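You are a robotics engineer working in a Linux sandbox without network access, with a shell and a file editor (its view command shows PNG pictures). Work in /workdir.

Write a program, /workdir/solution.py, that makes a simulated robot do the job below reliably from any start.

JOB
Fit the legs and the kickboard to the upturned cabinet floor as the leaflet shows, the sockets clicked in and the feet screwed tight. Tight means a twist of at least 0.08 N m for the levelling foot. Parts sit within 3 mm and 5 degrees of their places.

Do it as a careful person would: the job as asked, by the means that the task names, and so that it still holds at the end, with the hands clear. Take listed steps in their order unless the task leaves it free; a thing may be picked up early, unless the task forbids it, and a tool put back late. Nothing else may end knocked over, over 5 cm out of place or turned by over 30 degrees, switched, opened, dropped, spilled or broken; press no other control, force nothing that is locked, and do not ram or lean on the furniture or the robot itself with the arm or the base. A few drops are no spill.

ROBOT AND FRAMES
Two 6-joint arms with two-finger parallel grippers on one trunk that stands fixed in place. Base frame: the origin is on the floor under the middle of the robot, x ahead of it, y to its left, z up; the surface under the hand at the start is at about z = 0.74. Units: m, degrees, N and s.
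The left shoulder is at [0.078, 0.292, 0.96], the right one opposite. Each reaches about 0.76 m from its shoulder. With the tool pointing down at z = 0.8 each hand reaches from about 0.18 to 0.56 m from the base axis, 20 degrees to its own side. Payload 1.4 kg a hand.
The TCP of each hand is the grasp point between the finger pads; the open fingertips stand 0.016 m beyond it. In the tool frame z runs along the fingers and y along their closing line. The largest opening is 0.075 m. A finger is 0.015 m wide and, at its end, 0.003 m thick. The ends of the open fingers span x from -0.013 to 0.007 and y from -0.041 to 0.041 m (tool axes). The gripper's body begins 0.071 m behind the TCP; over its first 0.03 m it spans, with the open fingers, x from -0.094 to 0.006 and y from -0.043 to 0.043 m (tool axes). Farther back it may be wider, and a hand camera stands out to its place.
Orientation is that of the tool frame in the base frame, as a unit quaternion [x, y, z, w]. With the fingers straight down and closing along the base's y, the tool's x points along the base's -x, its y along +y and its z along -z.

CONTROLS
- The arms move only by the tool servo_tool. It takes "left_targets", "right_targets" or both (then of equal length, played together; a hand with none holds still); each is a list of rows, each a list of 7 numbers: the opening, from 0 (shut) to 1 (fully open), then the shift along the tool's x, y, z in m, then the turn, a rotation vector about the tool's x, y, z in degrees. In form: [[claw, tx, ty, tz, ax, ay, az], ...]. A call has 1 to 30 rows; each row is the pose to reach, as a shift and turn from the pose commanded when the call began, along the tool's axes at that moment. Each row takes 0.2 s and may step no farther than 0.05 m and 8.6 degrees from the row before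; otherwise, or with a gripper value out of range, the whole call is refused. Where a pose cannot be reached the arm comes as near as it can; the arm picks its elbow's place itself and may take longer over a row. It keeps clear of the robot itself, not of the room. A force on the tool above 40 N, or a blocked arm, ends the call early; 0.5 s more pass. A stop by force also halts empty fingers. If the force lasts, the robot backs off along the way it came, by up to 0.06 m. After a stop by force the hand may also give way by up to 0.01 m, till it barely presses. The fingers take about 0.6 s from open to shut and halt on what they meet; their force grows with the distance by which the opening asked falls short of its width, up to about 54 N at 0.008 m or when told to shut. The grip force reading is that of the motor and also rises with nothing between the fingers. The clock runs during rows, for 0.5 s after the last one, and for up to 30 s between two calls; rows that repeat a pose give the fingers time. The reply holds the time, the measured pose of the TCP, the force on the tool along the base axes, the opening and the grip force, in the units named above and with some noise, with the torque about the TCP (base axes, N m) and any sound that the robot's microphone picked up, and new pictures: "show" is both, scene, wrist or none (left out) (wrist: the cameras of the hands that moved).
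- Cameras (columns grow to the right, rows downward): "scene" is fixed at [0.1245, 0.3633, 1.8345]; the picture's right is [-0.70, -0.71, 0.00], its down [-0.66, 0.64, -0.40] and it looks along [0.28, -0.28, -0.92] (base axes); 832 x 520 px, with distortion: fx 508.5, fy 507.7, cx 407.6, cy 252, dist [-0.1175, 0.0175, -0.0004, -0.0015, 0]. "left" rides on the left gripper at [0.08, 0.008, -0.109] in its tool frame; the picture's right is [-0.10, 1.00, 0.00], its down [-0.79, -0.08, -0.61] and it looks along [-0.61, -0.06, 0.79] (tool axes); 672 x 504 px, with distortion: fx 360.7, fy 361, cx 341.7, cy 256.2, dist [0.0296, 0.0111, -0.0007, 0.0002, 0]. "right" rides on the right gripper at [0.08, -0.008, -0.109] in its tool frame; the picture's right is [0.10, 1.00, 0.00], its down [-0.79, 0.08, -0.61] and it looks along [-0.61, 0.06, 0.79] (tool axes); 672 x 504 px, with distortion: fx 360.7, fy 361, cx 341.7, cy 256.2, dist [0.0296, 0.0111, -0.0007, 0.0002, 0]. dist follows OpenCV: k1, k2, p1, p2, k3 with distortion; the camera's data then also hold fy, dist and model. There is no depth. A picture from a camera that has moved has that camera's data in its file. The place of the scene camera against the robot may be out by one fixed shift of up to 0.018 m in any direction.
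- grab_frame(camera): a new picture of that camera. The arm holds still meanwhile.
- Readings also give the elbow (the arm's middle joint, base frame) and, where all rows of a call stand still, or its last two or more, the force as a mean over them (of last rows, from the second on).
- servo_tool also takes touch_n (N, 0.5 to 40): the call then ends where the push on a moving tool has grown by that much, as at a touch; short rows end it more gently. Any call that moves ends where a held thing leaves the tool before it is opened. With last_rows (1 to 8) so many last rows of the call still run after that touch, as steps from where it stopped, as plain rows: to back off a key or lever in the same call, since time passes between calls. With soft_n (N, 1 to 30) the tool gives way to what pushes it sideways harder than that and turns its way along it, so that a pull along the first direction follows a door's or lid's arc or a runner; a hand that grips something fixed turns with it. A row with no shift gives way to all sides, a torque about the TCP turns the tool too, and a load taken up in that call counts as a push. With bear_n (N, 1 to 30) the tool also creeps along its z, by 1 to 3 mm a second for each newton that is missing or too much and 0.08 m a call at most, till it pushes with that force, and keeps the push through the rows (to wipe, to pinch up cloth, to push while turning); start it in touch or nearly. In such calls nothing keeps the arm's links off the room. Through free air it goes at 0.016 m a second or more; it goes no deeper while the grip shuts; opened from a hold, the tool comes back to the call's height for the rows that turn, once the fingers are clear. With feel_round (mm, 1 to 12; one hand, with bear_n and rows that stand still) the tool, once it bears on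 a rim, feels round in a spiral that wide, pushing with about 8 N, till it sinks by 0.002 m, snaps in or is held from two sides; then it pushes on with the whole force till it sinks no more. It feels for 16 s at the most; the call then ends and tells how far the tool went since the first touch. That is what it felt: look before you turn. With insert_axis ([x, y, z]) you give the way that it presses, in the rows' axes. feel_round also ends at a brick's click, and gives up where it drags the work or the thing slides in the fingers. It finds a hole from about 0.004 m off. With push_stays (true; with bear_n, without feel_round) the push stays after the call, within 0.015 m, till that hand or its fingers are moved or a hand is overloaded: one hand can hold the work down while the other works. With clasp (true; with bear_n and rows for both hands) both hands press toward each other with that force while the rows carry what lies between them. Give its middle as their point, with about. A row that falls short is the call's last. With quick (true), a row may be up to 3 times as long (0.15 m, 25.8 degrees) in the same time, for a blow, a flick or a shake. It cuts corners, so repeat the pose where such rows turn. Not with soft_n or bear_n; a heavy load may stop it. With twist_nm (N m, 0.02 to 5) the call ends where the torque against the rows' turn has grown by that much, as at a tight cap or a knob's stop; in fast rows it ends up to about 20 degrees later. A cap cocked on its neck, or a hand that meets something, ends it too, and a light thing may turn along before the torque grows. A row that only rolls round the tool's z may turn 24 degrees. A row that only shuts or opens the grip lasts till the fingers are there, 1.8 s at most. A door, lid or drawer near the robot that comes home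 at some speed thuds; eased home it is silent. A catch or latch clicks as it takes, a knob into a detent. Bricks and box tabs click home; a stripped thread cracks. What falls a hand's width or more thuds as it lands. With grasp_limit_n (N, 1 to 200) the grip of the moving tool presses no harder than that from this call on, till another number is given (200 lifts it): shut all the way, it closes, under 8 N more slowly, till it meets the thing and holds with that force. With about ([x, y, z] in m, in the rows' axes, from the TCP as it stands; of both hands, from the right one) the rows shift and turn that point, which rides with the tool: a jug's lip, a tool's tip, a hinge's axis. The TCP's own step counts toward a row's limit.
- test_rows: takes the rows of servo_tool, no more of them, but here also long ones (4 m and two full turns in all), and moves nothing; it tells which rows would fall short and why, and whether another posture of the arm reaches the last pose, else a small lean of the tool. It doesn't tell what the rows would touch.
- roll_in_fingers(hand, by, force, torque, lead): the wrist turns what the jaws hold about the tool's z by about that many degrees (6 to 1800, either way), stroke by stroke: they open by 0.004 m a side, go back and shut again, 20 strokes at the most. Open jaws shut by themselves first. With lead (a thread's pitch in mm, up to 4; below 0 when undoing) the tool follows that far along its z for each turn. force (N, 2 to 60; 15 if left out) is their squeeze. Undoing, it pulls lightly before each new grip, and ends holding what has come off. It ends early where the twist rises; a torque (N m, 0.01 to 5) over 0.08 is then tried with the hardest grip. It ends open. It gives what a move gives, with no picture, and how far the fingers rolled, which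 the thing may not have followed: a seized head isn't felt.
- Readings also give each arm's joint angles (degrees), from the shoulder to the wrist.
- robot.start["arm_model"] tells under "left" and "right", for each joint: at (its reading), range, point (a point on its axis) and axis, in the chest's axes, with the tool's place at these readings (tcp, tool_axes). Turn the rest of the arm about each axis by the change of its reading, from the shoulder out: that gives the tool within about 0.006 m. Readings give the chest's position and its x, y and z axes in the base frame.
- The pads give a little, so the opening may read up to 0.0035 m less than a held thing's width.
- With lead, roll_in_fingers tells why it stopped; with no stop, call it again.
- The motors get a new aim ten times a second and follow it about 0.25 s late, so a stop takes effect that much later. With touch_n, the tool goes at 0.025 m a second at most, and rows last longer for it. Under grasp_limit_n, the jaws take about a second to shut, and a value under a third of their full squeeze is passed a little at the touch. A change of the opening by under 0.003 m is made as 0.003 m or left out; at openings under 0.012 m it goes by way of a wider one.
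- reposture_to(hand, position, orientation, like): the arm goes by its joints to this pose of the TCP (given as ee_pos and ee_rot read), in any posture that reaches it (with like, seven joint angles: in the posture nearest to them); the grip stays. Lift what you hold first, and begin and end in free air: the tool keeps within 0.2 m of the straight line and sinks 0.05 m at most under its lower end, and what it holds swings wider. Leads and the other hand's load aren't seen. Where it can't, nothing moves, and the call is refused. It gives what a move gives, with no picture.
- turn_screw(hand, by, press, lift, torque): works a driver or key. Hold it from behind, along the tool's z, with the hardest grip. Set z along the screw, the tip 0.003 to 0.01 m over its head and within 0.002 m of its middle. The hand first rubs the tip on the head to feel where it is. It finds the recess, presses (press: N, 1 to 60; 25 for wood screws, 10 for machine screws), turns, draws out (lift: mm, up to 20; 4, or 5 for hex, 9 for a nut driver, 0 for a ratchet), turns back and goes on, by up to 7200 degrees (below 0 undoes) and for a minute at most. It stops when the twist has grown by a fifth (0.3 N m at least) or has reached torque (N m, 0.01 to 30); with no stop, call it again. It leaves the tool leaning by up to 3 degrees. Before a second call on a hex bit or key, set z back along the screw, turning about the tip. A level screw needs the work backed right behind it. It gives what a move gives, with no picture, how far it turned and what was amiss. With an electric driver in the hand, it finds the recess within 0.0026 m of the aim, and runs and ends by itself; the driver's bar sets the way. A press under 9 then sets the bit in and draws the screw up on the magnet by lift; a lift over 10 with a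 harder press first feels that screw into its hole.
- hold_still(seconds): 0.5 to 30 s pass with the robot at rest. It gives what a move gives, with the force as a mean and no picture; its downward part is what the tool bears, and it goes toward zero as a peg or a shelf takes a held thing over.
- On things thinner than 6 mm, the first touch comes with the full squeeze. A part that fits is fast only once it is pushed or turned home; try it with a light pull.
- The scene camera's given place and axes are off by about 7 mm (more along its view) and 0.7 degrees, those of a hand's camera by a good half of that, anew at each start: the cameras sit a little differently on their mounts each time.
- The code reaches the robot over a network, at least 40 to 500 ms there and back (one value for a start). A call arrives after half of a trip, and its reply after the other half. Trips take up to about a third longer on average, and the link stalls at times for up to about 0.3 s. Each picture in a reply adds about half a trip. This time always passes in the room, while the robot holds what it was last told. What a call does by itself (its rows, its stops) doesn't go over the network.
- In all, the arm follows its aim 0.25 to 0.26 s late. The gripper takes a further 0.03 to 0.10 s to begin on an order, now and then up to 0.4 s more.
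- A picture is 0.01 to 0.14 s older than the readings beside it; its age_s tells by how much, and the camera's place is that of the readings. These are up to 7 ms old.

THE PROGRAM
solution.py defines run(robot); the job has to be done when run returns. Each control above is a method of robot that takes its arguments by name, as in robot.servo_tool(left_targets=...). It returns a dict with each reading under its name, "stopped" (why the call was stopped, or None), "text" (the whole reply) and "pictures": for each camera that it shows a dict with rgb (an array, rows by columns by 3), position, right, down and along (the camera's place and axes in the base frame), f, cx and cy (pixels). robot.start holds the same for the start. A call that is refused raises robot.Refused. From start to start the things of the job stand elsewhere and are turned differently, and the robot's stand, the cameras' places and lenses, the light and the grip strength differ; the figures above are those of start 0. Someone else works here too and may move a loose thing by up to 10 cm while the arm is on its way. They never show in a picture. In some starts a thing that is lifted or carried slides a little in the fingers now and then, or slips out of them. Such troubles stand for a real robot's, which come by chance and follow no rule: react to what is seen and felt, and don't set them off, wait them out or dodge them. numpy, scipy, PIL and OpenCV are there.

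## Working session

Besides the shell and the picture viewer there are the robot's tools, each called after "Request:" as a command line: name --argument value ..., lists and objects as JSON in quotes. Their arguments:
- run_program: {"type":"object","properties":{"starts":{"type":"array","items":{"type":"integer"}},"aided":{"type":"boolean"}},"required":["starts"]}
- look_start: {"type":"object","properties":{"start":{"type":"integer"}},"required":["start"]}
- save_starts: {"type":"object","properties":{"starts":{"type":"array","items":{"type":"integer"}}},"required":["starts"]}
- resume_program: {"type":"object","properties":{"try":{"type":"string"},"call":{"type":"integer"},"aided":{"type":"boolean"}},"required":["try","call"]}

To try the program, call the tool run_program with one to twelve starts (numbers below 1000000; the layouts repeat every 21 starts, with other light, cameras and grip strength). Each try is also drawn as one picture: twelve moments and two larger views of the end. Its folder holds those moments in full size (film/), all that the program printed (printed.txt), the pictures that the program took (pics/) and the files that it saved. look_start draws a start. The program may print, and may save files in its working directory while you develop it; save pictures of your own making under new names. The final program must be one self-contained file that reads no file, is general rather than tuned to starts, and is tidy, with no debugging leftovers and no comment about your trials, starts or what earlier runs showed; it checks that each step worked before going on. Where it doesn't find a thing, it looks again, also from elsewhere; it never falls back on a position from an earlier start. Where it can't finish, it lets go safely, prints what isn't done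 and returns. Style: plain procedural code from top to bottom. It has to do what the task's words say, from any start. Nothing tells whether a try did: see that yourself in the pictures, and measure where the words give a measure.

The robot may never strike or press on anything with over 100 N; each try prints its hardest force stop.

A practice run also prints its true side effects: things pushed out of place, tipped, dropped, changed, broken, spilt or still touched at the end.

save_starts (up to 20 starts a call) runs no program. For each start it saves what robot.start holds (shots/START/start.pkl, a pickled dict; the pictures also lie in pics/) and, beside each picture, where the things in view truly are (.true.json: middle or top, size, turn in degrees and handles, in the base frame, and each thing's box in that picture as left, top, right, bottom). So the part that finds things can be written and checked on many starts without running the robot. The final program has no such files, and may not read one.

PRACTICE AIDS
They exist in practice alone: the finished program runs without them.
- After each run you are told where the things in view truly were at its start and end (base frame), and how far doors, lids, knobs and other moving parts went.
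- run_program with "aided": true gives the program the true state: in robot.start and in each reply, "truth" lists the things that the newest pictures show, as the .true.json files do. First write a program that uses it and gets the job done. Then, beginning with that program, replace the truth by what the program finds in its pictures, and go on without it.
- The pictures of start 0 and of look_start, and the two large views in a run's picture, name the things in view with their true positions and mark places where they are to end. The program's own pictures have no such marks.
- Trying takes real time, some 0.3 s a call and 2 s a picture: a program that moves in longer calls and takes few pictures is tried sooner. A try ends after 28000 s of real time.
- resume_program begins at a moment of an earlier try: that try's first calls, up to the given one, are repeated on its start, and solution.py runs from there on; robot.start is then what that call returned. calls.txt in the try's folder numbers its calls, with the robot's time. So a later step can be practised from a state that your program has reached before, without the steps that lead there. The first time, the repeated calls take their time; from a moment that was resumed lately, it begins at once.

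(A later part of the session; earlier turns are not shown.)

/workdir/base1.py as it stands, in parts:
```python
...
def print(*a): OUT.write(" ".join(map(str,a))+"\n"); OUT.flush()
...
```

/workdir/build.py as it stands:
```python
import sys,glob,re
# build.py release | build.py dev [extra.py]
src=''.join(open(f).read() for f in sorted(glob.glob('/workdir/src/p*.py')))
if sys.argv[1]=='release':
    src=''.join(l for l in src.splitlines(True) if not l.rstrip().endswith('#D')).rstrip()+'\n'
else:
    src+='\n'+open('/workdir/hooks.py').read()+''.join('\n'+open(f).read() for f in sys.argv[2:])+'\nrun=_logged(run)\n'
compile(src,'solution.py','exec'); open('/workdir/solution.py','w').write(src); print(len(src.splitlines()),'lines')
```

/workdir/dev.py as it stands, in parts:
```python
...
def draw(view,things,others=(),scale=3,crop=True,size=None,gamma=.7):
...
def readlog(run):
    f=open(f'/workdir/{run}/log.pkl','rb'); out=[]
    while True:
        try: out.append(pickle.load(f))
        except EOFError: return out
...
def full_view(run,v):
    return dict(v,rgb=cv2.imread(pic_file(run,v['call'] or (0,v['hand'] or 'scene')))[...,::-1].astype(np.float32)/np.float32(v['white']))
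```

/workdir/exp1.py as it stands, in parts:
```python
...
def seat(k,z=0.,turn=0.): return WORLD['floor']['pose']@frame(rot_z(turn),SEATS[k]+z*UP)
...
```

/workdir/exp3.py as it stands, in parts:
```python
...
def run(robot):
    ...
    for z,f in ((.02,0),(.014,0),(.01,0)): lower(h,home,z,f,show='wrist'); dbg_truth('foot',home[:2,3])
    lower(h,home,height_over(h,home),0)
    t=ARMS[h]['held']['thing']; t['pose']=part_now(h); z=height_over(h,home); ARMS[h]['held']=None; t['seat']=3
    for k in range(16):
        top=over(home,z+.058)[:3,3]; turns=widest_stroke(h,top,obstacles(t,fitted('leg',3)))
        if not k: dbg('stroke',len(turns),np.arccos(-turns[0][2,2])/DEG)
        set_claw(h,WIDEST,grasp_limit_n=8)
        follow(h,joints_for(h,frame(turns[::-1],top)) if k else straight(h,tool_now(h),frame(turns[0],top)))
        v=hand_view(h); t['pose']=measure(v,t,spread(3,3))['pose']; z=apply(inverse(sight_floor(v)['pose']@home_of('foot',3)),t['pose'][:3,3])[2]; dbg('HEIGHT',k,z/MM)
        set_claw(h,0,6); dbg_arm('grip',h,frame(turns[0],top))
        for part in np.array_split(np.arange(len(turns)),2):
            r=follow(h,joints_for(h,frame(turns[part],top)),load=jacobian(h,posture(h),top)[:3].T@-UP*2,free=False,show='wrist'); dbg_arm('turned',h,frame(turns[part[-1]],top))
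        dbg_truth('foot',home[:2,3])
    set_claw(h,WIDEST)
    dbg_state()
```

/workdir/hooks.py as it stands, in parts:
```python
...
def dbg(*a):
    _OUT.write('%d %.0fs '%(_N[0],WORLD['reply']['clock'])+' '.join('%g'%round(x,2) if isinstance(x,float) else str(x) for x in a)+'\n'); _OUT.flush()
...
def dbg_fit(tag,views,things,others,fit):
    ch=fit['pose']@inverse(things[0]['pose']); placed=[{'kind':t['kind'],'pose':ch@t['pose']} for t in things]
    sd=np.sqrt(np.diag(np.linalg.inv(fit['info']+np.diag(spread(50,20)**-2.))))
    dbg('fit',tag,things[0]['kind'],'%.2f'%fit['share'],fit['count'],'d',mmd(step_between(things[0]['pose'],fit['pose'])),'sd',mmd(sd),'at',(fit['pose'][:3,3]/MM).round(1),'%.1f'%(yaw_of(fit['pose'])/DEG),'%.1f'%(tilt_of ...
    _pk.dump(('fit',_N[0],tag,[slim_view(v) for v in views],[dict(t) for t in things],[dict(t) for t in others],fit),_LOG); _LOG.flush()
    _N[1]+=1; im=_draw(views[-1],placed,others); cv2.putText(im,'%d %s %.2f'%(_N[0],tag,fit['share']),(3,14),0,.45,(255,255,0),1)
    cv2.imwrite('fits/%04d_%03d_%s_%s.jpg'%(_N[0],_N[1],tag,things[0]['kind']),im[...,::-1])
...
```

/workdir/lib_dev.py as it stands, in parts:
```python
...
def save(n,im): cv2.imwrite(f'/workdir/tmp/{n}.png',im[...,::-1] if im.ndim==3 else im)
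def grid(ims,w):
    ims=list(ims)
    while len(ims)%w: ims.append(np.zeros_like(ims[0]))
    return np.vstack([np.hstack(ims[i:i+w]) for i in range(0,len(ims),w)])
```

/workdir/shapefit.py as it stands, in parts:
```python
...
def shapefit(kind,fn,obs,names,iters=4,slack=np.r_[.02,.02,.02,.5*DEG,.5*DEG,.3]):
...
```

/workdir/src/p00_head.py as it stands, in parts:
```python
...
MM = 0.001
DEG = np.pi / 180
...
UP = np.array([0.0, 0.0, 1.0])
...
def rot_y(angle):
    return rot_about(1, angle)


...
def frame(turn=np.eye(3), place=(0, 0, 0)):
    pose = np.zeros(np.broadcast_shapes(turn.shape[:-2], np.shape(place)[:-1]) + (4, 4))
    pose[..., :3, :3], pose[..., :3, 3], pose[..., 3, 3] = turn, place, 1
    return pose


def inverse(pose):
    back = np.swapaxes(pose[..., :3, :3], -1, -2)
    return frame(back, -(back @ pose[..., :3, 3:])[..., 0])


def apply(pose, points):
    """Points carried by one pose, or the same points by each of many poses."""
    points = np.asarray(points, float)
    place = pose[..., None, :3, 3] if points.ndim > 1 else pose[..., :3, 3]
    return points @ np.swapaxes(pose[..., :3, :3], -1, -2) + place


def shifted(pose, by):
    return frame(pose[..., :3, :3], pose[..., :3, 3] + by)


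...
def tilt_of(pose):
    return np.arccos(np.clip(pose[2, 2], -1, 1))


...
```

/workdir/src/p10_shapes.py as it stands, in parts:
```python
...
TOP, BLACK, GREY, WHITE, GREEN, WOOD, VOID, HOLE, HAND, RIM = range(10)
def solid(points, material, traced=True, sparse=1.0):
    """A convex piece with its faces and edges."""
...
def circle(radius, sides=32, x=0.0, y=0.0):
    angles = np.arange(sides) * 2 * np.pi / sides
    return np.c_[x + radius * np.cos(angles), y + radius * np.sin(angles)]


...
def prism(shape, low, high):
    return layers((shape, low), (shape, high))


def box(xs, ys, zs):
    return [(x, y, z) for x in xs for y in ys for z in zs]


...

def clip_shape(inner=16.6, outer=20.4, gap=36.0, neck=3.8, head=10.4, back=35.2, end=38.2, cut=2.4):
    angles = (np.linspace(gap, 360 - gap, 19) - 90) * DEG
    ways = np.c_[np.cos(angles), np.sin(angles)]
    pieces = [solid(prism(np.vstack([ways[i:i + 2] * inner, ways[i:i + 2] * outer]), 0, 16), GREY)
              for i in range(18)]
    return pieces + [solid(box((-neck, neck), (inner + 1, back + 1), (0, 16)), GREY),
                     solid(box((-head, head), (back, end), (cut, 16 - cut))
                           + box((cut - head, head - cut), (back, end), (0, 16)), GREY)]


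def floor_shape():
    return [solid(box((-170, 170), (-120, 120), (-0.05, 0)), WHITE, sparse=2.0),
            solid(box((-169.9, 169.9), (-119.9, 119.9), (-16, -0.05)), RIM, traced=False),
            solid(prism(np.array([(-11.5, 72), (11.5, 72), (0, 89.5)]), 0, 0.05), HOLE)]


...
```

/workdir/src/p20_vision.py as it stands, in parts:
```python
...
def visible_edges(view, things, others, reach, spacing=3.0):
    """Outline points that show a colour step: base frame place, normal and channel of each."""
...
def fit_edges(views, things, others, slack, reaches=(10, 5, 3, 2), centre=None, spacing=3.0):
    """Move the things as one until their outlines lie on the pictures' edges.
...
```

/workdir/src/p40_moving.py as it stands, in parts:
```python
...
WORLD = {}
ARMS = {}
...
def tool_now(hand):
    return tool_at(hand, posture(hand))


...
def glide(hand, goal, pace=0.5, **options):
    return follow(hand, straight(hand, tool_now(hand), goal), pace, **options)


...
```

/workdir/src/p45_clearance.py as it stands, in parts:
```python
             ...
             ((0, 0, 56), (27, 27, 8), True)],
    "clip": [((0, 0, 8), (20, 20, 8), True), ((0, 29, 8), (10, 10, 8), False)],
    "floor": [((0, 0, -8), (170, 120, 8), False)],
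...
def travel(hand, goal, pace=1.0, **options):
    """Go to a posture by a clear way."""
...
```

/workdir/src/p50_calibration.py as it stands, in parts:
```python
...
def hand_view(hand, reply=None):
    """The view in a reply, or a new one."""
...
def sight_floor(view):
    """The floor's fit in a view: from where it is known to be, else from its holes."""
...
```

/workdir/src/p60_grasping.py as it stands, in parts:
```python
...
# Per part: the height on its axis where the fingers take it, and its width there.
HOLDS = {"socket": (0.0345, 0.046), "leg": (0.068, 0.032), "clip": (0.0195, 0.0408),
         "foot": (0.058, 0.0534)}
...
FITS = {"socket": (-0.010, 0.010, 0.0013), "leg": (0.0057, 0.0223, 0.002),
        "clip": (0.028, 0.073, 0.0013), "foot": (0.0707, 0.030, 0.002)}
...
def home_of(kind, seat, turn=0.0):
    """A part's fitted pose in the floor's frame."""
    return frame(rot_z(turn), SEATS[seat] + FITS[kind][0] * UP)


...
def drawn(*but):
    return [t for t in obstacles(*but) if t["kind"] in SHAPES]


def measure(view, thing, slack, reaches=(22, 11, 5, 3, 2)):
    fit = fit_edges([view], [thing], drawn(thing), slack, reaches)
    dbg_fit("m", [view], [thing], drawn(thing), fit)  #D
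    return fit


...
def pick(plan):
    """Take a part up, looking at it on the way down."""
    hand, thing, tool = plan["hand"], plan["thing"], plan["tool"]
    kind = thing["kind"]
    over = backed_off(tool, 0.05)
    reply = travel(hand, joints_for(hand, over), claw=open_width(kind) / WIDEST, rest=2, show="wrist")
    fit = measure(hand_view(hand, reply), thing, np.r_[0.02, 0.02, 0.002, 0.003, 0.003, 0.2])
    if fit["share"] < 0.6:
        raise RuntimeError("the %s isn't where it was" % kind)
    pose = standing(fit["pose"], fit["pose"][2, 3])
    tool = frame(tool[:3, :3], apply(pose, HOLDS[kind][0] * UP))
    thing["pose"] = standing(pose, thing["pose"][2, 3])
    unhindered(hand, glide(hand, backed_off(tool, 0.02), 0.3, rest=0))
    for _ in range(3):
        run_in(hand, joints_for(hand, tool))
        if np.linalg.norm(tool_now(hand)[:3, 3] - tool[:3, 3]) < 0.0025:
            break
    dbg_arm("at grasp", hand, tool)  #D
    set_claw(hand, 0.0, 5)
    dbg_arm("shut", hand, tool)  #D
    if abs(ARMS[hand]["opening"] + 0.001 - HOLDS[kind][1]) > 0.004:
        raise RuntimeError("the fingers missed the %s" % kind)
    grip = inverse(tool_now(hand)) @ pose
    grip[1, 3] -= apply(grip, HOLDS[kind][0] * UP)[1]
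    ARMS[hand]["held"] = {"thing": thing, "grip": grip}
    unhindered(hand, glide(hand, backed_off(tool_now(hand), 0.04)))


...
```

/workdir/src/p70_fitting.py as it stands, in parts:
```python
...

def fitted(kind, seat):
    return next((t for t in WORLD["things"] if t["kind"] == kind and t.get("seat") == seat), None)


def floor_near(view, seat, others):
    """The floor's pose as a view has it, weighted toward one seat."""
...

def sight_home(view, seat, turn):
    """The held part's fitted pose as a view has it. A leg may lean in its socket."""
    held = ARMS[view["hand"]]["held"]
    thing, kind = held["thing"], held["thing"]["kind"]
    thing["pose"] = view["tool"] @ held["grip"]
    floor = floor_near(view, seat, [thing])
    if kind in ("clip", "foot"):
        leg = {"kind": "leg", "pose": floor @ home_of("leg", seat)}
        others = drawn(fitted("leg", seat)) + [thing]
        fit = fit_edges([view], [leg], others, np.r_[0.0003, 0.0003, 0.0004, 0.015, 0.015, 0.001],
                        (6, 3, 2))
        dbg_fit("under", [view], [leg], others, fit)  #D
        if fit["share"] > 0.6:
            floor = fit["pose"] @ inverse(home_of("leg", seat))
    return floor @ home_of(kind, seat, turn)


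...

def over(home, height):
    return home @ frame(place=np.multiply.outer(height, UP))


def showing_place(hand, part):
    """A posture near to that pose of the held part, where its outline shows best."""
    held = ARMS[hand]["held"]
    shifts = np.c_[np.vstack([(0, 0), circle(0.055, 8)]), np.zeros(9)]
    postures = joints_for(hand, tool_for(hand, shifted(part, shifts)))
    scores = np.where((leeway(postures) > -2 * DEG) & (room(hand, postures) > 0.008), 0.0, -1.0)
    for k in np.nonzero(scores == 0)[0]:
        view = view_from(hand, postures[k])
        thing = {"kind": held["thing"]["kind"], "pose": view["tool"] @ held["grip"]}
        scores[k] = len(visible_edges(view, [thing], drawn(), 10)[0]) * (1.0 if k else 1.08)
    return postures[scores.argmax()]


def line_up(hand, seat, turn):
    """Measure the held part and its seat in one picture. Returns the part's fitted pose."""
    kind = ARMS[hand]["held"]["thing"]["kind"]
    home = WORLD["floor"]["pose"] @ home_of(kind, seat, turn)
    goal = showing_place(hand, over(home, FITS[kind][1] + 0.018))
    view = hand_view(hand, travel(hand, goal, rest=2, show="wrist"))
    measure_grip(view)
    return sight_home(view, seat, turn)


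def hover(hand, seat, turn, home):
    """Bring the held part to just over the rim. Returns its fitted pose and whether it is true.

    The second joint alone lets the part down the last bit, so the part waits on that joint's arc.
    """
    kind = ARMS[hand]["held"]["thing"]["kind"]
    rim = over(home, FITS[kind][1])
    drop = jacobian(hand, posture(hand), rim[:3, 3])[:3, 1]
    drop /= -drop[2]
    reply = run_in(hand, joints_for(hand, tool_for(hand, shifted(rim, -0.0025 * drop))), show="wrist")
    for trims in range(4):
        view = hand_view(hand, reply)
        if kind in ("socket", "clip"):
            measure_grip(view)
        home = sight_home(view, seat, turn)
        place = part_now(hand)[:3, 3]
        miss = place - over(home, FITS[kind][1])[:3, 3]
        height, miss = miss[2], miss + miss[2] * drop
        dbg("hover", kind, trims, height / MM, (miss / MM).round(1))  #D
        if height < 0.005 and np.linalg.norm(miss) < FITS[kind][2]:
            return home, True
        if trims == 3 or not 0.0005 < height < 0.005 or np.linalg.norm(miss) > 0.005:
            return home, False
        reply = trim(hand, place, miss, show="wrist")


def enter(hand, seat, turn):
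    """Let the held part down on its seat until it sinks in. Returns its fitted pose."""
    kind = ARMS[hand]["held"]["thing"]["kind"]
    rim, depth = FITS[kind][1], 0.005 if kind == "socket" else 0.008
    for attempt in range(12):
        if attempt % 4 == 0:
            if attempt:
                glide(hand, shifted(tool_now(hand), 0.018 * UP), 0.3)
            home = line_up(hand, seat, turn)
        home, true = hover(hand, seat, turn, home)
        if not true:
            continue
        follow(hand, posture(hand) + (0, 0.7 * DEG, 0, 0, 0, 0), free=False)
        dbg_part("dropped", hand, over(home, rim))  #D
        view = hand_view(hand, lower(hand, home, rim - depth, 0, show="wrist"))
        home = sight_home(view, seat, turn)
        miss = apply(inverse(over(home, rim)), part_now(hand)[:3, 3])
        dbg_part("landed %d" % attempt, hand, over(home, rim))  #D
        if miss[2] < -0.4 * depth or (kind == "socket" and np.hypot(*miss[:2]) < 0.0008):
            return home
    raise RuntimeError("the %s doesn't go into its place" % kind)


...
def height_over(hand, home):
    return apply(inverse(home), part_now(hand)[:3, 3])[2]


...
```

```bash
cd /workdir && for s in 0 12; do grep -E "landed|hover|PLAN|fit m clip|under|snap" runs/019_start$s/out.txt | cut -c1-130 ; done; grep -B12 Traceback runs/019_start12/out.txt | cut -c1-170; python3 - <<'E'
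import glob,cv2,numpy as np
fs=sorted(glob.glob('runs/019_start0/fits/*clip*'))[:4]+sorted(glob.glob('runs/019_start0/fits/*under*'))[:1]+sorted(glob.glob('runs/019_start12/fits/*leg*'))[:2]
ims=[cv2.resize(cv2.imread(f),(330,330),interpolation=cv2.INTER_AREA) for f in fs]
p=sorted(glob.glob('runs/019_start12/pics/*left.png'))[-1]; ims.append(cv2.resize(cv2.imread(p)[::-1,::-1][:,84:588],(330,330)))
cv2.imwrite('tmp/a.png',np.vstack([np.hstack(ims[:4]),np.hstack(ims[4:8])]))
E
```

```text
40 101s PLAN socket 3 left 0.02 [ -2.58  22.26 130.74  16.47  91.94   9.22]
51 125s hover socket 0 2.92 [ 4.6 -0.   0. ]
53 129s hover socket 1 2.66 [-0.5 -0.2  0. ]
55 131s landed 0 err -0.4 -0 -3.7 0.1 0.2 0.1 lag 0.4 1.2 1.5 -1.7 1.2 -0.4 F 3 -3 6 T 0.01 0.12 0.08
57 133s ! servo_tool {'heard': 'snap'}
60 140s PLAN socket 2 left 0.02 [-34.58  18.25 136.32  16.95  97.93  36.7 ]
71 165s hover socket 0 4.1 [-1.  2.  0.]
73 168s hover socket 1 3.63 [-0.6 -0.5  0. ]
75 171s landed 0 err -0.1 -0.3 -1.1 -0.3 -0.3 0 lag 0.3 1.6 0.7 -1.5 1.2 -0.4 F -0 -0 4 T 0.01 0.16 -0.01
77 174s ! servo_tool {'heard': 'snap'}
80 181s PLAN leg 3 left 0.02 [-37.11  28.83 109.74  33.71  82.56 -42.59]
92 206s hover leg 0 1.36 [ 3.6 -0.5  0. ]
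94 209s hover leg 1 0.76 [ 1.8 -1.2  0. ]
96 213s hover leg 2 0.61 [ 0.5 -1.6  0. ]
98 215s landed 0 err 1.1 -1.2 -9.4 -0.1 -0.2 0.1 lag 0.3 1 1 -0.5 0.8 0.5 F 2 -1 1 T -0.01 0.11 -0.03
104 226s PLAN leg 2 left 0.02 [ -4.55  31.55 105.8   34.38  97.3   36.84]
115 249s hover leg 0 2.32 [0.9 0.2 0. ]
117 252s landed 0 err 1.3 0 -9.4 0.1 -0.1 0.2 lag 0.5 1 0.8 -0.9 0.9 0.7 F 1 1 2 T -0.04 0.1 -0.1
123 263s PLAN clip 3 right 0.02 [ 10.58  67.5   51.33  63.97  77.69 -97.6 ]
127 274s fit m clip 0.65 164 d [ 1.7  0.3  1.7  0.  -0.   0.4] sd [0.2 0.3 0.4 0.4 0.4 0.2] at [ 560.4 -214.7  741.7] -11.8 0.0
138 294s fit m clip 0.72 140 d [-0.9 -0.6  1.4  0.9 -0.9  0.2] sd [0.2 0.1 0.3 0.2 0.3 0.2] at [355.8 -16.7 874.6] -92.9 0.4
138 294s fit m clip 0.72 140 d [ 2.   0.8  1.2  4.4 -7.8  0.2] sd [0.2 0.1 0.3 0.2 0.3 0.2] at [355.7 -16.7 874.8] -93.0 0.2
138 294s fit m clip 0.73 141 d [-3.8 -2.1  1.2 -2.7  6.   0.2] sd [0.2 0.1 0.3 0.2 0.3 0.2] at [355.9 -16.6 874.5] -92.8 0.5
138 294s fit m clip 0.73 143 d [  4.8   2.2   0.4   8.  -14.8   0.3] sd [0.2 0.1 0.3 0.2 0.3 0.2] at [355.6 -16.8 874.9] -93.0 0.2
138 294s fit m clip 0.72 142 d [-6.7 -3.5  0.6 -6.4 12.9  0.1] sd [0.2 0.1 0.3 0.2 0.3 0.2] at [356.  -16.6 874.4] -92.8 0.7
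138 294s fit under leg 0.99 126 d [-0.1 -0.  -1.  -0.2  0.2 -0. ] sd [1.2 0.6 0.5 0.4 0.6 3.1] at [363.9 -70.1 760.5] -93.3 0.3
140 299s fit m clip 0.58 103 d [ 0.1  0.  -1.  -1.3  0.7  1.8] sd [0.2 0.1 0.3 0.6 0.5 0.2] at [362.6 -72.  857.3] -91.7 2.9
140 299s fit m clip 0.57 100 d [ 2.6  1.3 -1.3  2.2 -5.8  2.1] sd [0.2 0.1 0.3 0.5 0.4 0.2] at [362.3 -72.2 857.7] -91.6 3.4
140 299s fit m clip 0.53 96 d [-2.2 -1.1 -1.5 -4.8  6.3  1.2] sd [0.2 0.1 0.3 0.6 0.6 0.3] at [363.1 -71.8 856.6] -92.0 2.0
140 299s fit m clip 0.56 96 d [  4.9   2.3  -1.8   4.8 -12.4   2.2] sd [0.2 0.2 0.3 0.6 0.5 0.2] at [361.9 -72.4 858.2] -91.8 4.5
140 299s fit m clip 0.48 95 d [-4.6 -2.2 -2.6 -2.5  7.4 -0.8] sd [0.2 0.1 0.3 0.6 0.7 0.2] at [363.5 -71.5 855.7] -94.0 6.9
    home, true = hover(hand, seat, turn, home)
  File "solution.py", line 1440, in hover
39 98s PLAN socket 3 left 0.02 [-25.64  42.05  94.82  38.21 101.01  63.85]
51 124s hover socket 0 0.96 [-1.2  5.4  0. ]
53 128s hover socket 0 0.72 [-2.2  4.4  0. ]
55 131s hover socket 1 -0.22 [-0.5 -0.2  0. ]
57 134s landed 1 err -0.5 -0.3 -2 -0.1 0.4 0 lag 0.2 -0.6 1.8 -2 1.2 0.2 F 2 -2 1 T -0.02 0.15 -0.03
59 136s ! servo_tool {'heard': 'snap'}
62 144s PLAN socket 2 left 0.02 [-45.23  21.82 129.36  23.51 100.96  62.22]
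75 173s hover socket 0 3.83 [1.9 2.5 0. ]
77 177s hover socket 1 3.22 [-1.1  1.3  0. ]
79 180s hover socket 2 3.04 [-0.2 -0.2  0. ]
81 183s landed 0 err 0.2 -0.2 -1.7 -0 -0.3 -0 lag 0.4 1.4 1.1 -1.9 1.1 -0.4 F 1 0 5 T 0 0.14 0.03
83 185s ! servo_tool {'heard': 'snap'}
86 192s PLAN leg 3 left 0.03 [-15.68  52.74  66.81  54.76 104.98  67.51]
85 190s open l tcp [425.4 141.  779.7] err [-0.4 -0.6  0.3 -0.2  0.1 -0.2] lag [-0.  -0.7  0.4  1.  -0.  -0.3] F [ 4.3 -1.6 -1.3] T [-0.04, -0.1, 0.08] o 66 0.1
86 192s    truth socket [0.432, 0.146, 0.766] [0.746, 0.785] yaw -91 tilt 1
86 192s fit m socket 0.99 150 d [-0.2 -0.3  0.  -0.4  0.6 -0.1] sd [0.2 0.1 0.2 0.3 0.5 0.2] at [418.4 142.7 747.2] -91.7 0.6
86 192s PLAN leg 3 left 0.03 [-15.68  52.74  66.81  54.76 104.98  67.51]
88 198s fit m leg 0.98 238 d [ 0.4 -1.9 -1.1  0.1  0.1 -0.6] sd [0.1 0.2 0.2 0.1 0.1 1. ] at [523.  430.4 738.9] 41.0 0.2
91 202s at grasp l tcp [522.1 429.4 807.1] err [-0.9 -1.   0.3 -0.2  0.  -0.3] lag [ 0.4  1.8  0.8 -0.9  1.1  0.9] F [0.7 0.6 2.9] T [-0.11, 0.1, -0.1] o 52 0
92 204s shut l tcp [522.2 429.4 806.7] err [-0.8 -1.  -0.2 -0.2  0.  -0.2] lag [ 0.4  1.8  0.7 -0.8  1.   0.8] F [-2.8 -0.   3.7] T [-0.1, 0.0, -0.06] o 30.9 52.3
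96 213s fit m leg 0.55 111 d [-0.7  1.5 -1.5  4.4  2.6  1.2] sd [0.3 0.4 0.3 0.4 0.3 2.4] at [ 360.6 -123.8  790.7] -91.1 6.6
96 213s fit m leg 0.52 106 d [ 4.6 -4.5 -6.   0.4 -1.1 -0.3] sd [0.2 0.3 0.4 0.4 0.5 3. ] at [ 359.8 -122.5  787. ] -92.6 9.2
96 213s fit m leg 0.40 87 d [-4.2  4.   3.3 -2.5  0.8 -0.9] sd [0.3 0.5 0.4 0.4 0.6 3.3] at [ 363.2 -128.4  796.1] -93.1 8.2
96 213s fit m leg 0.50 78 d [ 6.6 -2.5 -7.8  2.9 -3.1  0. ] sd [0.2 0.2 0.2 0.8 0.8 1.7] at [ 355.8 -113.6  787.2] -91.7 18.1
96 213s fit m leg 0.46 97 d [-9.2  9.6  2.1  2.5  4.9 -1. ] sd [0.3 0.5 0.3 0.4 0.7 4.3] at [ 364.2 -129.8  796.8] -93.0 9.6
Traceback (most recent call last):
```

View /workdir/tmp/a.png

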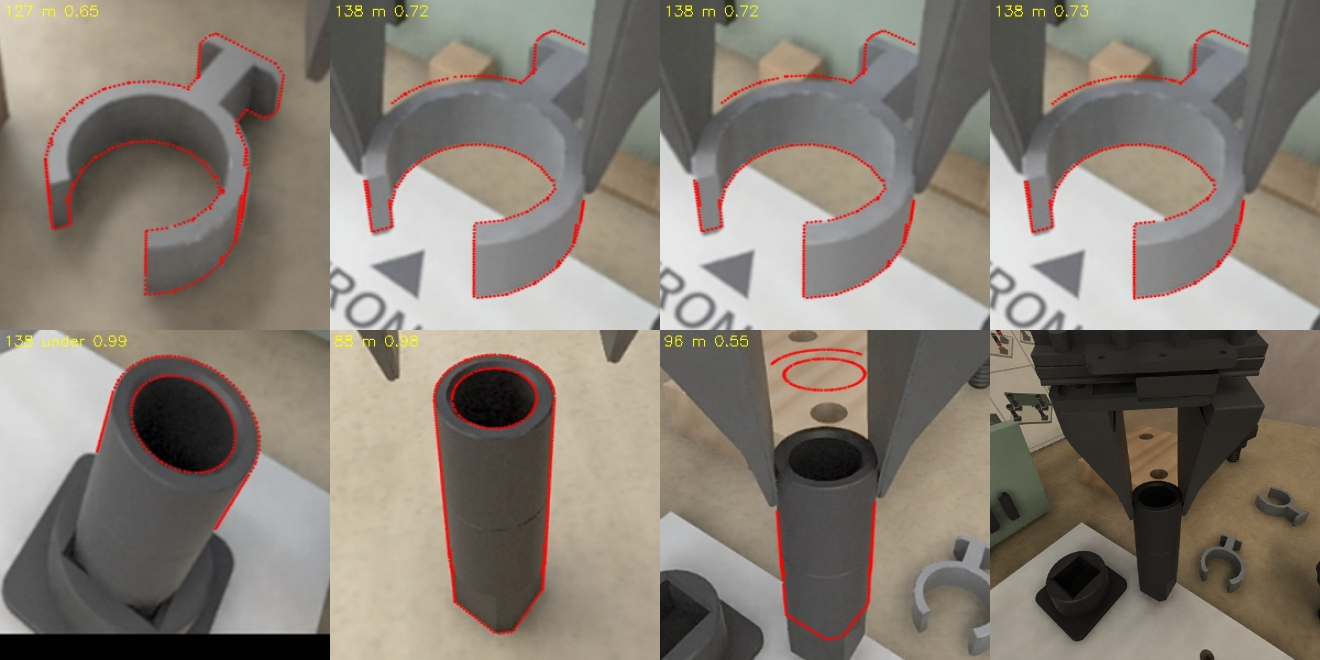

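```bash
cd /workdir && cat > tmp/s1.py <<'E'
import sys; sys.path.insert(0,'/workdir')
from shapefit import *
obs=[];seen=set()
for run in ('runs/019_start0',):
    for l in readlog(run):
        if l[0]=='fit' and l[4][0]['kind']=='clip' and (run,l[1]) not in seen:
            seen.add((run,l[1]))
            v=full_view(run,l[3][0]); obs.append((v,{'kind':'clip','pose':l[6]['pose']},l[5]))
ims=[draw(o[0],[o[1]],o[2],size=520,gamma=.8) for o in obs]
raw=[]
save('a',grid(ims,3))
E
python3 tmp/s1.py
```

```text
(no output)
```

View /workdir/tmp/a.png

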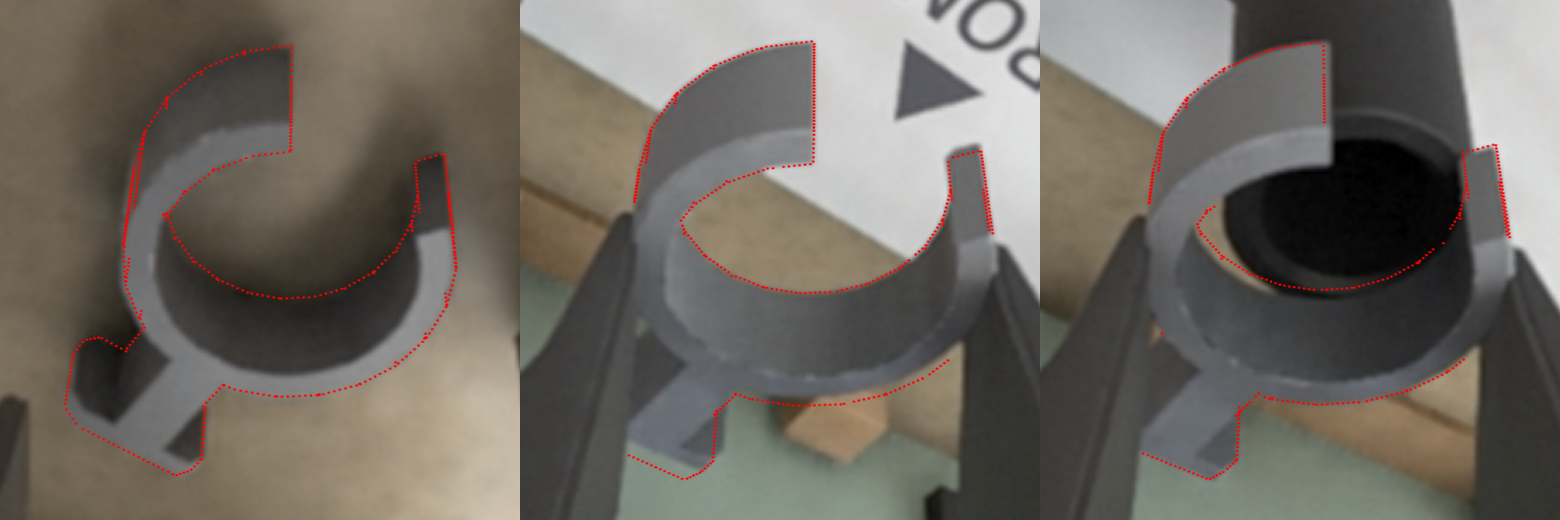

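```bash
cd /workdir && python3 - <<'E'
s=open('src/p10_shapes.py').read()
a=s.index('def clip_shape'); b=s.index('def floor_shape')
s=s[:a]+'''def clip_shape(inner=16.6, outer=20.4, gap=36.0, neck=3.8, head=10.4, back=35.2, end=38.2, cut=2.4,
               drop=2.4, tall=16.0):
    angles = (np.linspace(gap, 360 - gap, 19) - 90) * DEG
    ways = np.c_[np.cos(angles), np.sin(angles)]
    pieces = [solid(prism(np.vstack([ways[i:i + 2] * inner, ways[i:i + 2] * outer]), 0, tall), GREY)
              for i in range(18)]
    return pieces + [solid(box((-neck, neck), (inner + 1, back + 1), (0, tall)), GREY),
                     solid(box((-head, head), (back, end), (2.4, tall - drop))
                           + box((2.4 - head, head - 2.4), (back, end), [0])
                           + box((cut - head, head - cut), (back, end), [tall]), GREY)]


'''+s[b:]
open('src/p10_shapes.py','w').write(s)
E
cat > tmp/s1.py <<'E'
import sys; sys.path.insert(0,'/workdir')
from shapefit import *
obs=[];seen=set()
for run in ('runs/019_start0',):
    for l in readlog(run):
        if l[0]=='fit' and l[4][0]['kind']=='clip' and (run,l[1]) not in seen:
            seen.add((run,l[1]))
            v=full_view(run,l[3][0]); obs.append((v,{'kind':'clip','pose':l[6]['pose']},l[5]))
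ims=shapefit('clip',clip_shape,obs[:2],('inner','outer','gap','head','end','cut','drop','tall'),iters=8,slack=np.r_[.02,.02,.02,1*DEG,1*DEG,.3])
print([(round(float(o[1]['pose'][2,3]*1000),1),round(float(tilt_of(o[1]['pose'])/DEG),1)) for o in obs])
save('a',grid([draw(o[0],[o[1]],o[2],size=520,gamma=.8) for o in obs[:2]],2))
E
python3 tmp/s1.py
```

```text
clip {'inner': '16.72(0.08)', 'outer': '20.98(0.07)', 'gap': '34.68(0.22)', 'head': '10.70(0.12)', 'end': '37.97(0.23)', 'cut': '1.89(0.40)', 'drop': '2.70(0.41)', 'tall': '15.10(0.18)'} ['0.79', '0.82']
[(741.3, 0.7), (873.0, 0.4), (857.3, 2.9)]
```

```bash
cd /workdir && grep -A3 "PLAN clip" runs/019_start0/out.txt | cut -c1-120 | head -1; grep "shut" runs/019_start0/out.txt | tail -1 | sed 's/.* o /o /'; python3 - <<'E'
s=open('src/p10_shapes.py').read()
s=s.replace("inner=16.6, outer=20.4, gap=36.0, neck=3.8, head=10.4, back=35.2, end=38.2, cut=2.4,\n               drop=2.4, tall=16.0","inner=16.7, outer=21.0, gap=34.7, neck=3.8, head=10.7, back=35.1, end=38.1, cut=2.2,\n               drop=2.6, tall=15.3")
open('src/p10_shapes.py','w').write(s)
s=open('src/p45_clearance.py').read()
s=s.replace('"clip": [((0, 0, 8), (20, 20, 8), True)','"clip": [((0, 0, 8), (21, 21, 8), True)')
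open('src/p45_clearance.py','w').write(s)
s=open('src/p60_grasping.py').read()
s=s.replace('"clip": (0.0195, 0.0408)','"clip": (0.0195, 0.042)')
s=s.replace('if fit["share"] < 0.6:\n        raise RuntimeError("the %s isn\'t where','if fit["share"] < 0.55:\n        raise RuntimeError("the %s isn\'t where')
open('src/p60_grasping.py','w').write(s)
s=open('src/p70_fitting.py').read()
a=s.index('def sight_home('); b=s.index('def over(')
s=s[:a]+'''def sight_home(view, seat, target):
    """The held part's fitted pose as a view has it; target gives it in the floor's frame."""
    held = ARMS[view["hand"]]["held"]
    held["thing"]["pose"] = view["tool"] @ held["grip"]
    return floor_near(view, seat, [held["thing"]]) @ target


def leg_lean(view, seat):
    """How a leg stands off its nominal pose, in the floor's frame: it has play in its socket."""
    floor = sight_home(view, seat, np.eye(4))
    leg = {"kind": "leg", "pose": floor @ home_of("leg", seat)}
    others = drawn(fitted("leg", seat)) + [ARMS[view["hand"]]["held"]["thing"]]
    fit = fit_edges([view], [leg], others, np.r_[0.0003, 0.0003, 0.0004, 0.015, 0.015, 0.001],
                    (6, 3, 2))
    dbg_fit("under", [view], [leg], others, fit)  #D
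    pose = fit["pose"] if fit["share"] > 0.6 else leg["pose"]
    return inverse(floor) @ pose @ inverse(home_of("leg", seat))


def measure_grip(view, search=True):
    """Find how the part sits in the fingers; it may have slid or swung. Tells if it was found."""
    held = ARMS[view["hand"]]["held"]
    kind, fits = held["thing"]["kind"], []
    slides = np.arange(0, HOLDS[kind][1] if kind == "leg" else 0.02, 0.007)
    for swing, slide in product((0, 10, -10, 20, -20), slides) if search else [(0, 0)]:
        pose = view["tool"] @ frame(rot_y(swing * DEG)) @ held["grip"]
        thing = {"kind": kind, "pose": shifted(pose, -slide * UP)}
        fits.append(measure(view, thing, np.r_[0.004, 0.004, 0.004, 0.04, 0.04, 0.05]))
        if fits[-1]["share"] > SURE[kind]:
            break
    fit = max(fits, key=lambda fit: fit["share"])
    found = fit["share"] > SURE[kind] - 0.2 * search
    if found:
        held["grip"] = inverse(view["tool"]) @ fit["pose"]
    return found


'''+s[b:]
s=s.replace('''        scores[k] = len(visible_edges(view, [thing], drawn(), 10)[0]) * (1.0 if k else 1.08)
''','''        channels = visible_edges(view, [thing], drawn(), 10)[2]
        scores[k] = (1 / (channels ** 2).sum(1)).sum()
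''').replace("shifts = np.c_[np.vstack([(0, 0), circle(0.055, 8)]), np.zeros(9)]","shifts = prism(circle(0.06, 10), 0, 0.015)")
a=s.index('def line_up('); b=s.index('def hover(')
s=s[:a]+'''def line_up(hand, seat, turn):
    """Measure the held part beside its seat. Returns its place in the floor's frame."""
    kind = ARMS[hand]["held"]["thing"]["kind"]
    target = home_of(kind, seat, turn)
    goal = showing_place(hand, over(WORLD["floor"]["pose"] @ target, FITS[kind][1] + 0.018))
    view = hand_view(hand, travel(hand, goal, rest=2, show="wrist"))
    if not measure_grip(view):
        raise RuntimeError("the %s isn't in the fingers as it was" % kind)
    if kind in ("clip", "foot"):
        target = leg_lean(view, seat) @ target
    home = sight_home(view, seat, target)
    if height_over(hand, home) < FITS[kind][1] + 0.01:
        glide(hand, shifted(tool_now(hand), (FITS[kind][1] + 0.02 - height_over(hand, home)) * UP))
    return target, home


'''+s[b:]
s=s.replace("def hover(hand, seat, turn, home)","def hover(hand, seat, target, home)").replace('''        if kind in ("socket", "clip"):
            measure_grip(view)
        home = sight_home(view, seat, turn)''','''        if kind == "socket":
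            measure_grip(view, False)
        home = sight_home(view, seat, target)''').replace("home = line_up(hand, seat, turn)","target, home = line_up(hand, seat, turn)").replace("hover(hand, seat, turn, home)","hover(hand, seat, target, home)").replace("home = sight_home(view, seat, turn)","home = sight_home(view, seat, target)")
s=s.replace('''slides = np.arange(0, HOLDS[kind][1] if kind == "leg" else 0.02, 0.007)''','''slides = np.arange(0, 0.043 if kind == "leg" else 0.015, 0.007)''')
s=s.replace('''def fitted(kind''','''SURE = {"socket": 0.82, "leg": 0.82, "clip": 0.72, "foot": 0.72}


def fitted(kind''',1)
open('src/p70_fitting.py','w').write(s)
E
python3 build.py dev exp3.py && timeout 500 python3 fake.py 0; grep -v "^[0-9]* [0-9]*s fit" tmp/fake0/out.txt | cut -c1-150 | grep -E "stroke|Error|line|cpu" | head -12
```

```text
123 263s PLAN clip 3 right 0.02 [ 10.58  67.5   51.33  63.97  77.69 -97.6 ]
o 39.3 54
1669 lines
CRASH                            ~~~~~~~~~~~~~~^^^^^^^^
TypeError: 'NoneType' object is not subscriptable

177 380s stroke 31 0
  File "/workdir/solution.py", line 1571, in wrapped
  File "/workdir/solution.py", line 1661, in run
TypeError: 'NoneType' object is not subscriptable
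cpu 27 s
```

```bash
cd /workdir && python3 - <<'E'
s=open('exp3.py').read()
s=s.replace("z=apply(inverse(sight_floor(v)['pose']@home_of('foot',3)),t['pose'][:3,3])[2]; dbg('HEIGHT',k,z/MM)","z=apply(inverse(home),t['pose'][:3,3])[2]; dbg('HEIGHT',k,z/MM)")
open('exp3.py','w').write(s)
E
python3 build.py dev exp3.py
```

```text
1669 lines
```

Request:
run_program --starts '[0,12]' --aided true

```text
start 0: the program ran to its end; ended at 403 s after 187 calls; force stops 0; side effects: lg foot1 is still touched; picture: runs/020_start0/film.png
truly, at the start (base frame, m): cabinet floor middle [0.317, 0.049, 0.748], turned -93.0 degrees; cabinet leg middle [0.508, 0.284, 0.787], turned 170.0 degrees; cabinet leg middle [0.565, 0.135, 0.787], turned 162.0 degrees; cabinet leg middle [0.429, 0.325, 0.787], turned -28.0 degrees; cabinet leg middle [0.339, 0.521, 0.787], turned -50.0 degrees; plinth clip middle [0.285, -0.186, 0.748], turned -20.0 degrees; plinth clip middle [0.561, -0.202, 0.748], turned -12.0 degrees; green kickboard middle [0.509, 0.03, 0.803], turned -90.0 degrees; leg socket middle [0.214, 0.35, 0.759], turned 32.0 degrees; levelling foot middle [0.574, -0.118, 0.772], turned 23.0 degrees; leg socket middle [0.28, 0.447, 0.759], turned 91.0 degrees; levelling foot middle [0.342, -0.32, 0.772], turned -163.0 degrees; leg socket middle [0.348, 0.312, 0.759], turned 150.0 degrees; levelling foot middle [0.206, -0.189, 0.772], turned 159.0 degrees; leg socket middle [0.45, 0.465, 0.759], turned 35.0 degrees; levelling foot middle [0.393, -0.145, 0.772], turned -37.0 degrees
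truly, at the end (base frame, m): cabinet floor middle [0.317, 0.05, 0.748], turned -93.0 degrees; cabinet leg middle [0.376, 0.163, 0.809], turned 177.0 degrees; cabinet leg middle [0.565, 0.135, 0.787], turned 162.0 degrees; cabinet leg middle [0.429, 0.325, 0.787], turned -28.0 degrees; cabinet leg middle [0.362, -0.067, 0.808], turned -93.0 degrees; plinth clip middle [0.302, -0.175, 0.758], turned -133.0 degrees; plinth clip middle [0.372, -0.068, 0.792], turned -93.0 degrees; green kickboard middle [0.509, 0.03, 0.803], turned -90.0 degrees; levelling foot middle [0.574, -0.118, 0.772], turned 23.0 degrees; leg socket middle [0.375, 0.162, 0.766], turned -3.0 degrees; levelling foot middle [0.42, -0.065, 0.922], turned -81.0 degrees; leg socket middle [0.363, -0.067, 0.765], turned -3.0 degrees; levelling foot middle [0.206, -0.189, 0.772], turned 159.0 degrees; leg socket middle [0.45, 0.465, 0.759], turned 35.0 degrees; levelling foot middle [0.393, -0.145, 0.772], turned -38.0 degrees; leaflet middle [0.763, -0.21, 0.873], turned -91.0 degrees
CRASH imeError("the cabinet floor isn't where it was")
RuntimeError: the cabinet floor isn't where it was

start 12: the program ran to its end; ended at 299 s after 139 calls; force stops 0; side effects: lg leg3 is still touched; picture: runs/020_start12/film.png
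truly, at the start (base frame, m): cabinet floor middle [0.377, 0.032, 0.748], turned -91.0 degrees; cabinet leg middle [0.675, 0.424, 0.787], turned -146.0 degrees; cabinet leg middle [0.533, 0.434, 0.787], turned 42.0 degrees; cabinet leg middle [0.678, 0.089, 0.787], turned 88.0 degrees; cabinet leg middle [0.63, 0.321, 0.787], turned -114.0 degrees; plinth clip middle [0.342, -0.19, 0.748], turned -173.0 degrees; plinth clip middle [0.315, -0.308, 0.748], turned 65.0 degrees; green kickboard middle [0.559, 0.03, 0.803], turned -90.0 degrees; leg socket middle [0.355, 0.29, 0.759], turned 36.0 degrees; levelling foot middle [0.593, -0.263, 0.772], turned 76.0 degrees; leg socket middle [0.281, 0.501, 0.759], turned 40.0 degrees; levelling foot middle [0.25, -0.19, 0.772], turned 86.0 degrees; leg socket middle [0.478, 0.306, 0.759], turned -152.0 degrees; levelling foot middle [0.635, -0.124, 0.772], turned -67.0 degrees; leg socket middle [0.444, 0.471, 0.759], turned -134.0 degrees; levelling foot middle [0.411, -0.397, 0.772], turned -2.0 degrees
truly, at the end (base frame, m): cabinet floor middle [0.377, 0.033, 0.748], turned -91.0 degrees; cabinet leg middle [0.675, 0.424, 0.787], turned -146.0 degrees; cabinet leg middle [0.678, 0.089, 0.787], turned 88.0 degrees; cabinet leg middle [0.516, 0.147, 0.88], turned -89.0 degrees; plinth clip middle [0.342, -0.19, 0.748], turned -173.0 degrees; plinth clip middle [0.315, -0.308, 0.748], turned 65.0 degrees; green kickboard middle [0.559, 0.03, 0.803], turned -90.0 degrees; leg socket middle [0.355, 0.29, 0.759], turned 36.0 degrees; leg socket middle [0.431, 0.147, 0.765], turned -91.0 degrees; levelling foot middle [0.25, -0.19, 0.772], turned 86.0 degrees; leg socket middle [0.478, 0.306, 0.759], turned -152.0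 degrees; levelling foot middle [0.635, -0.124, 0.772], turned -67.0 degrees; levelling foot middle [0.411, -0.397, 0.772], turned -2.0 degrees
CRASH the %s isn't in the fingers as it was" % kind)
RuntimeError: the leg isn't in the fingers as it was
```

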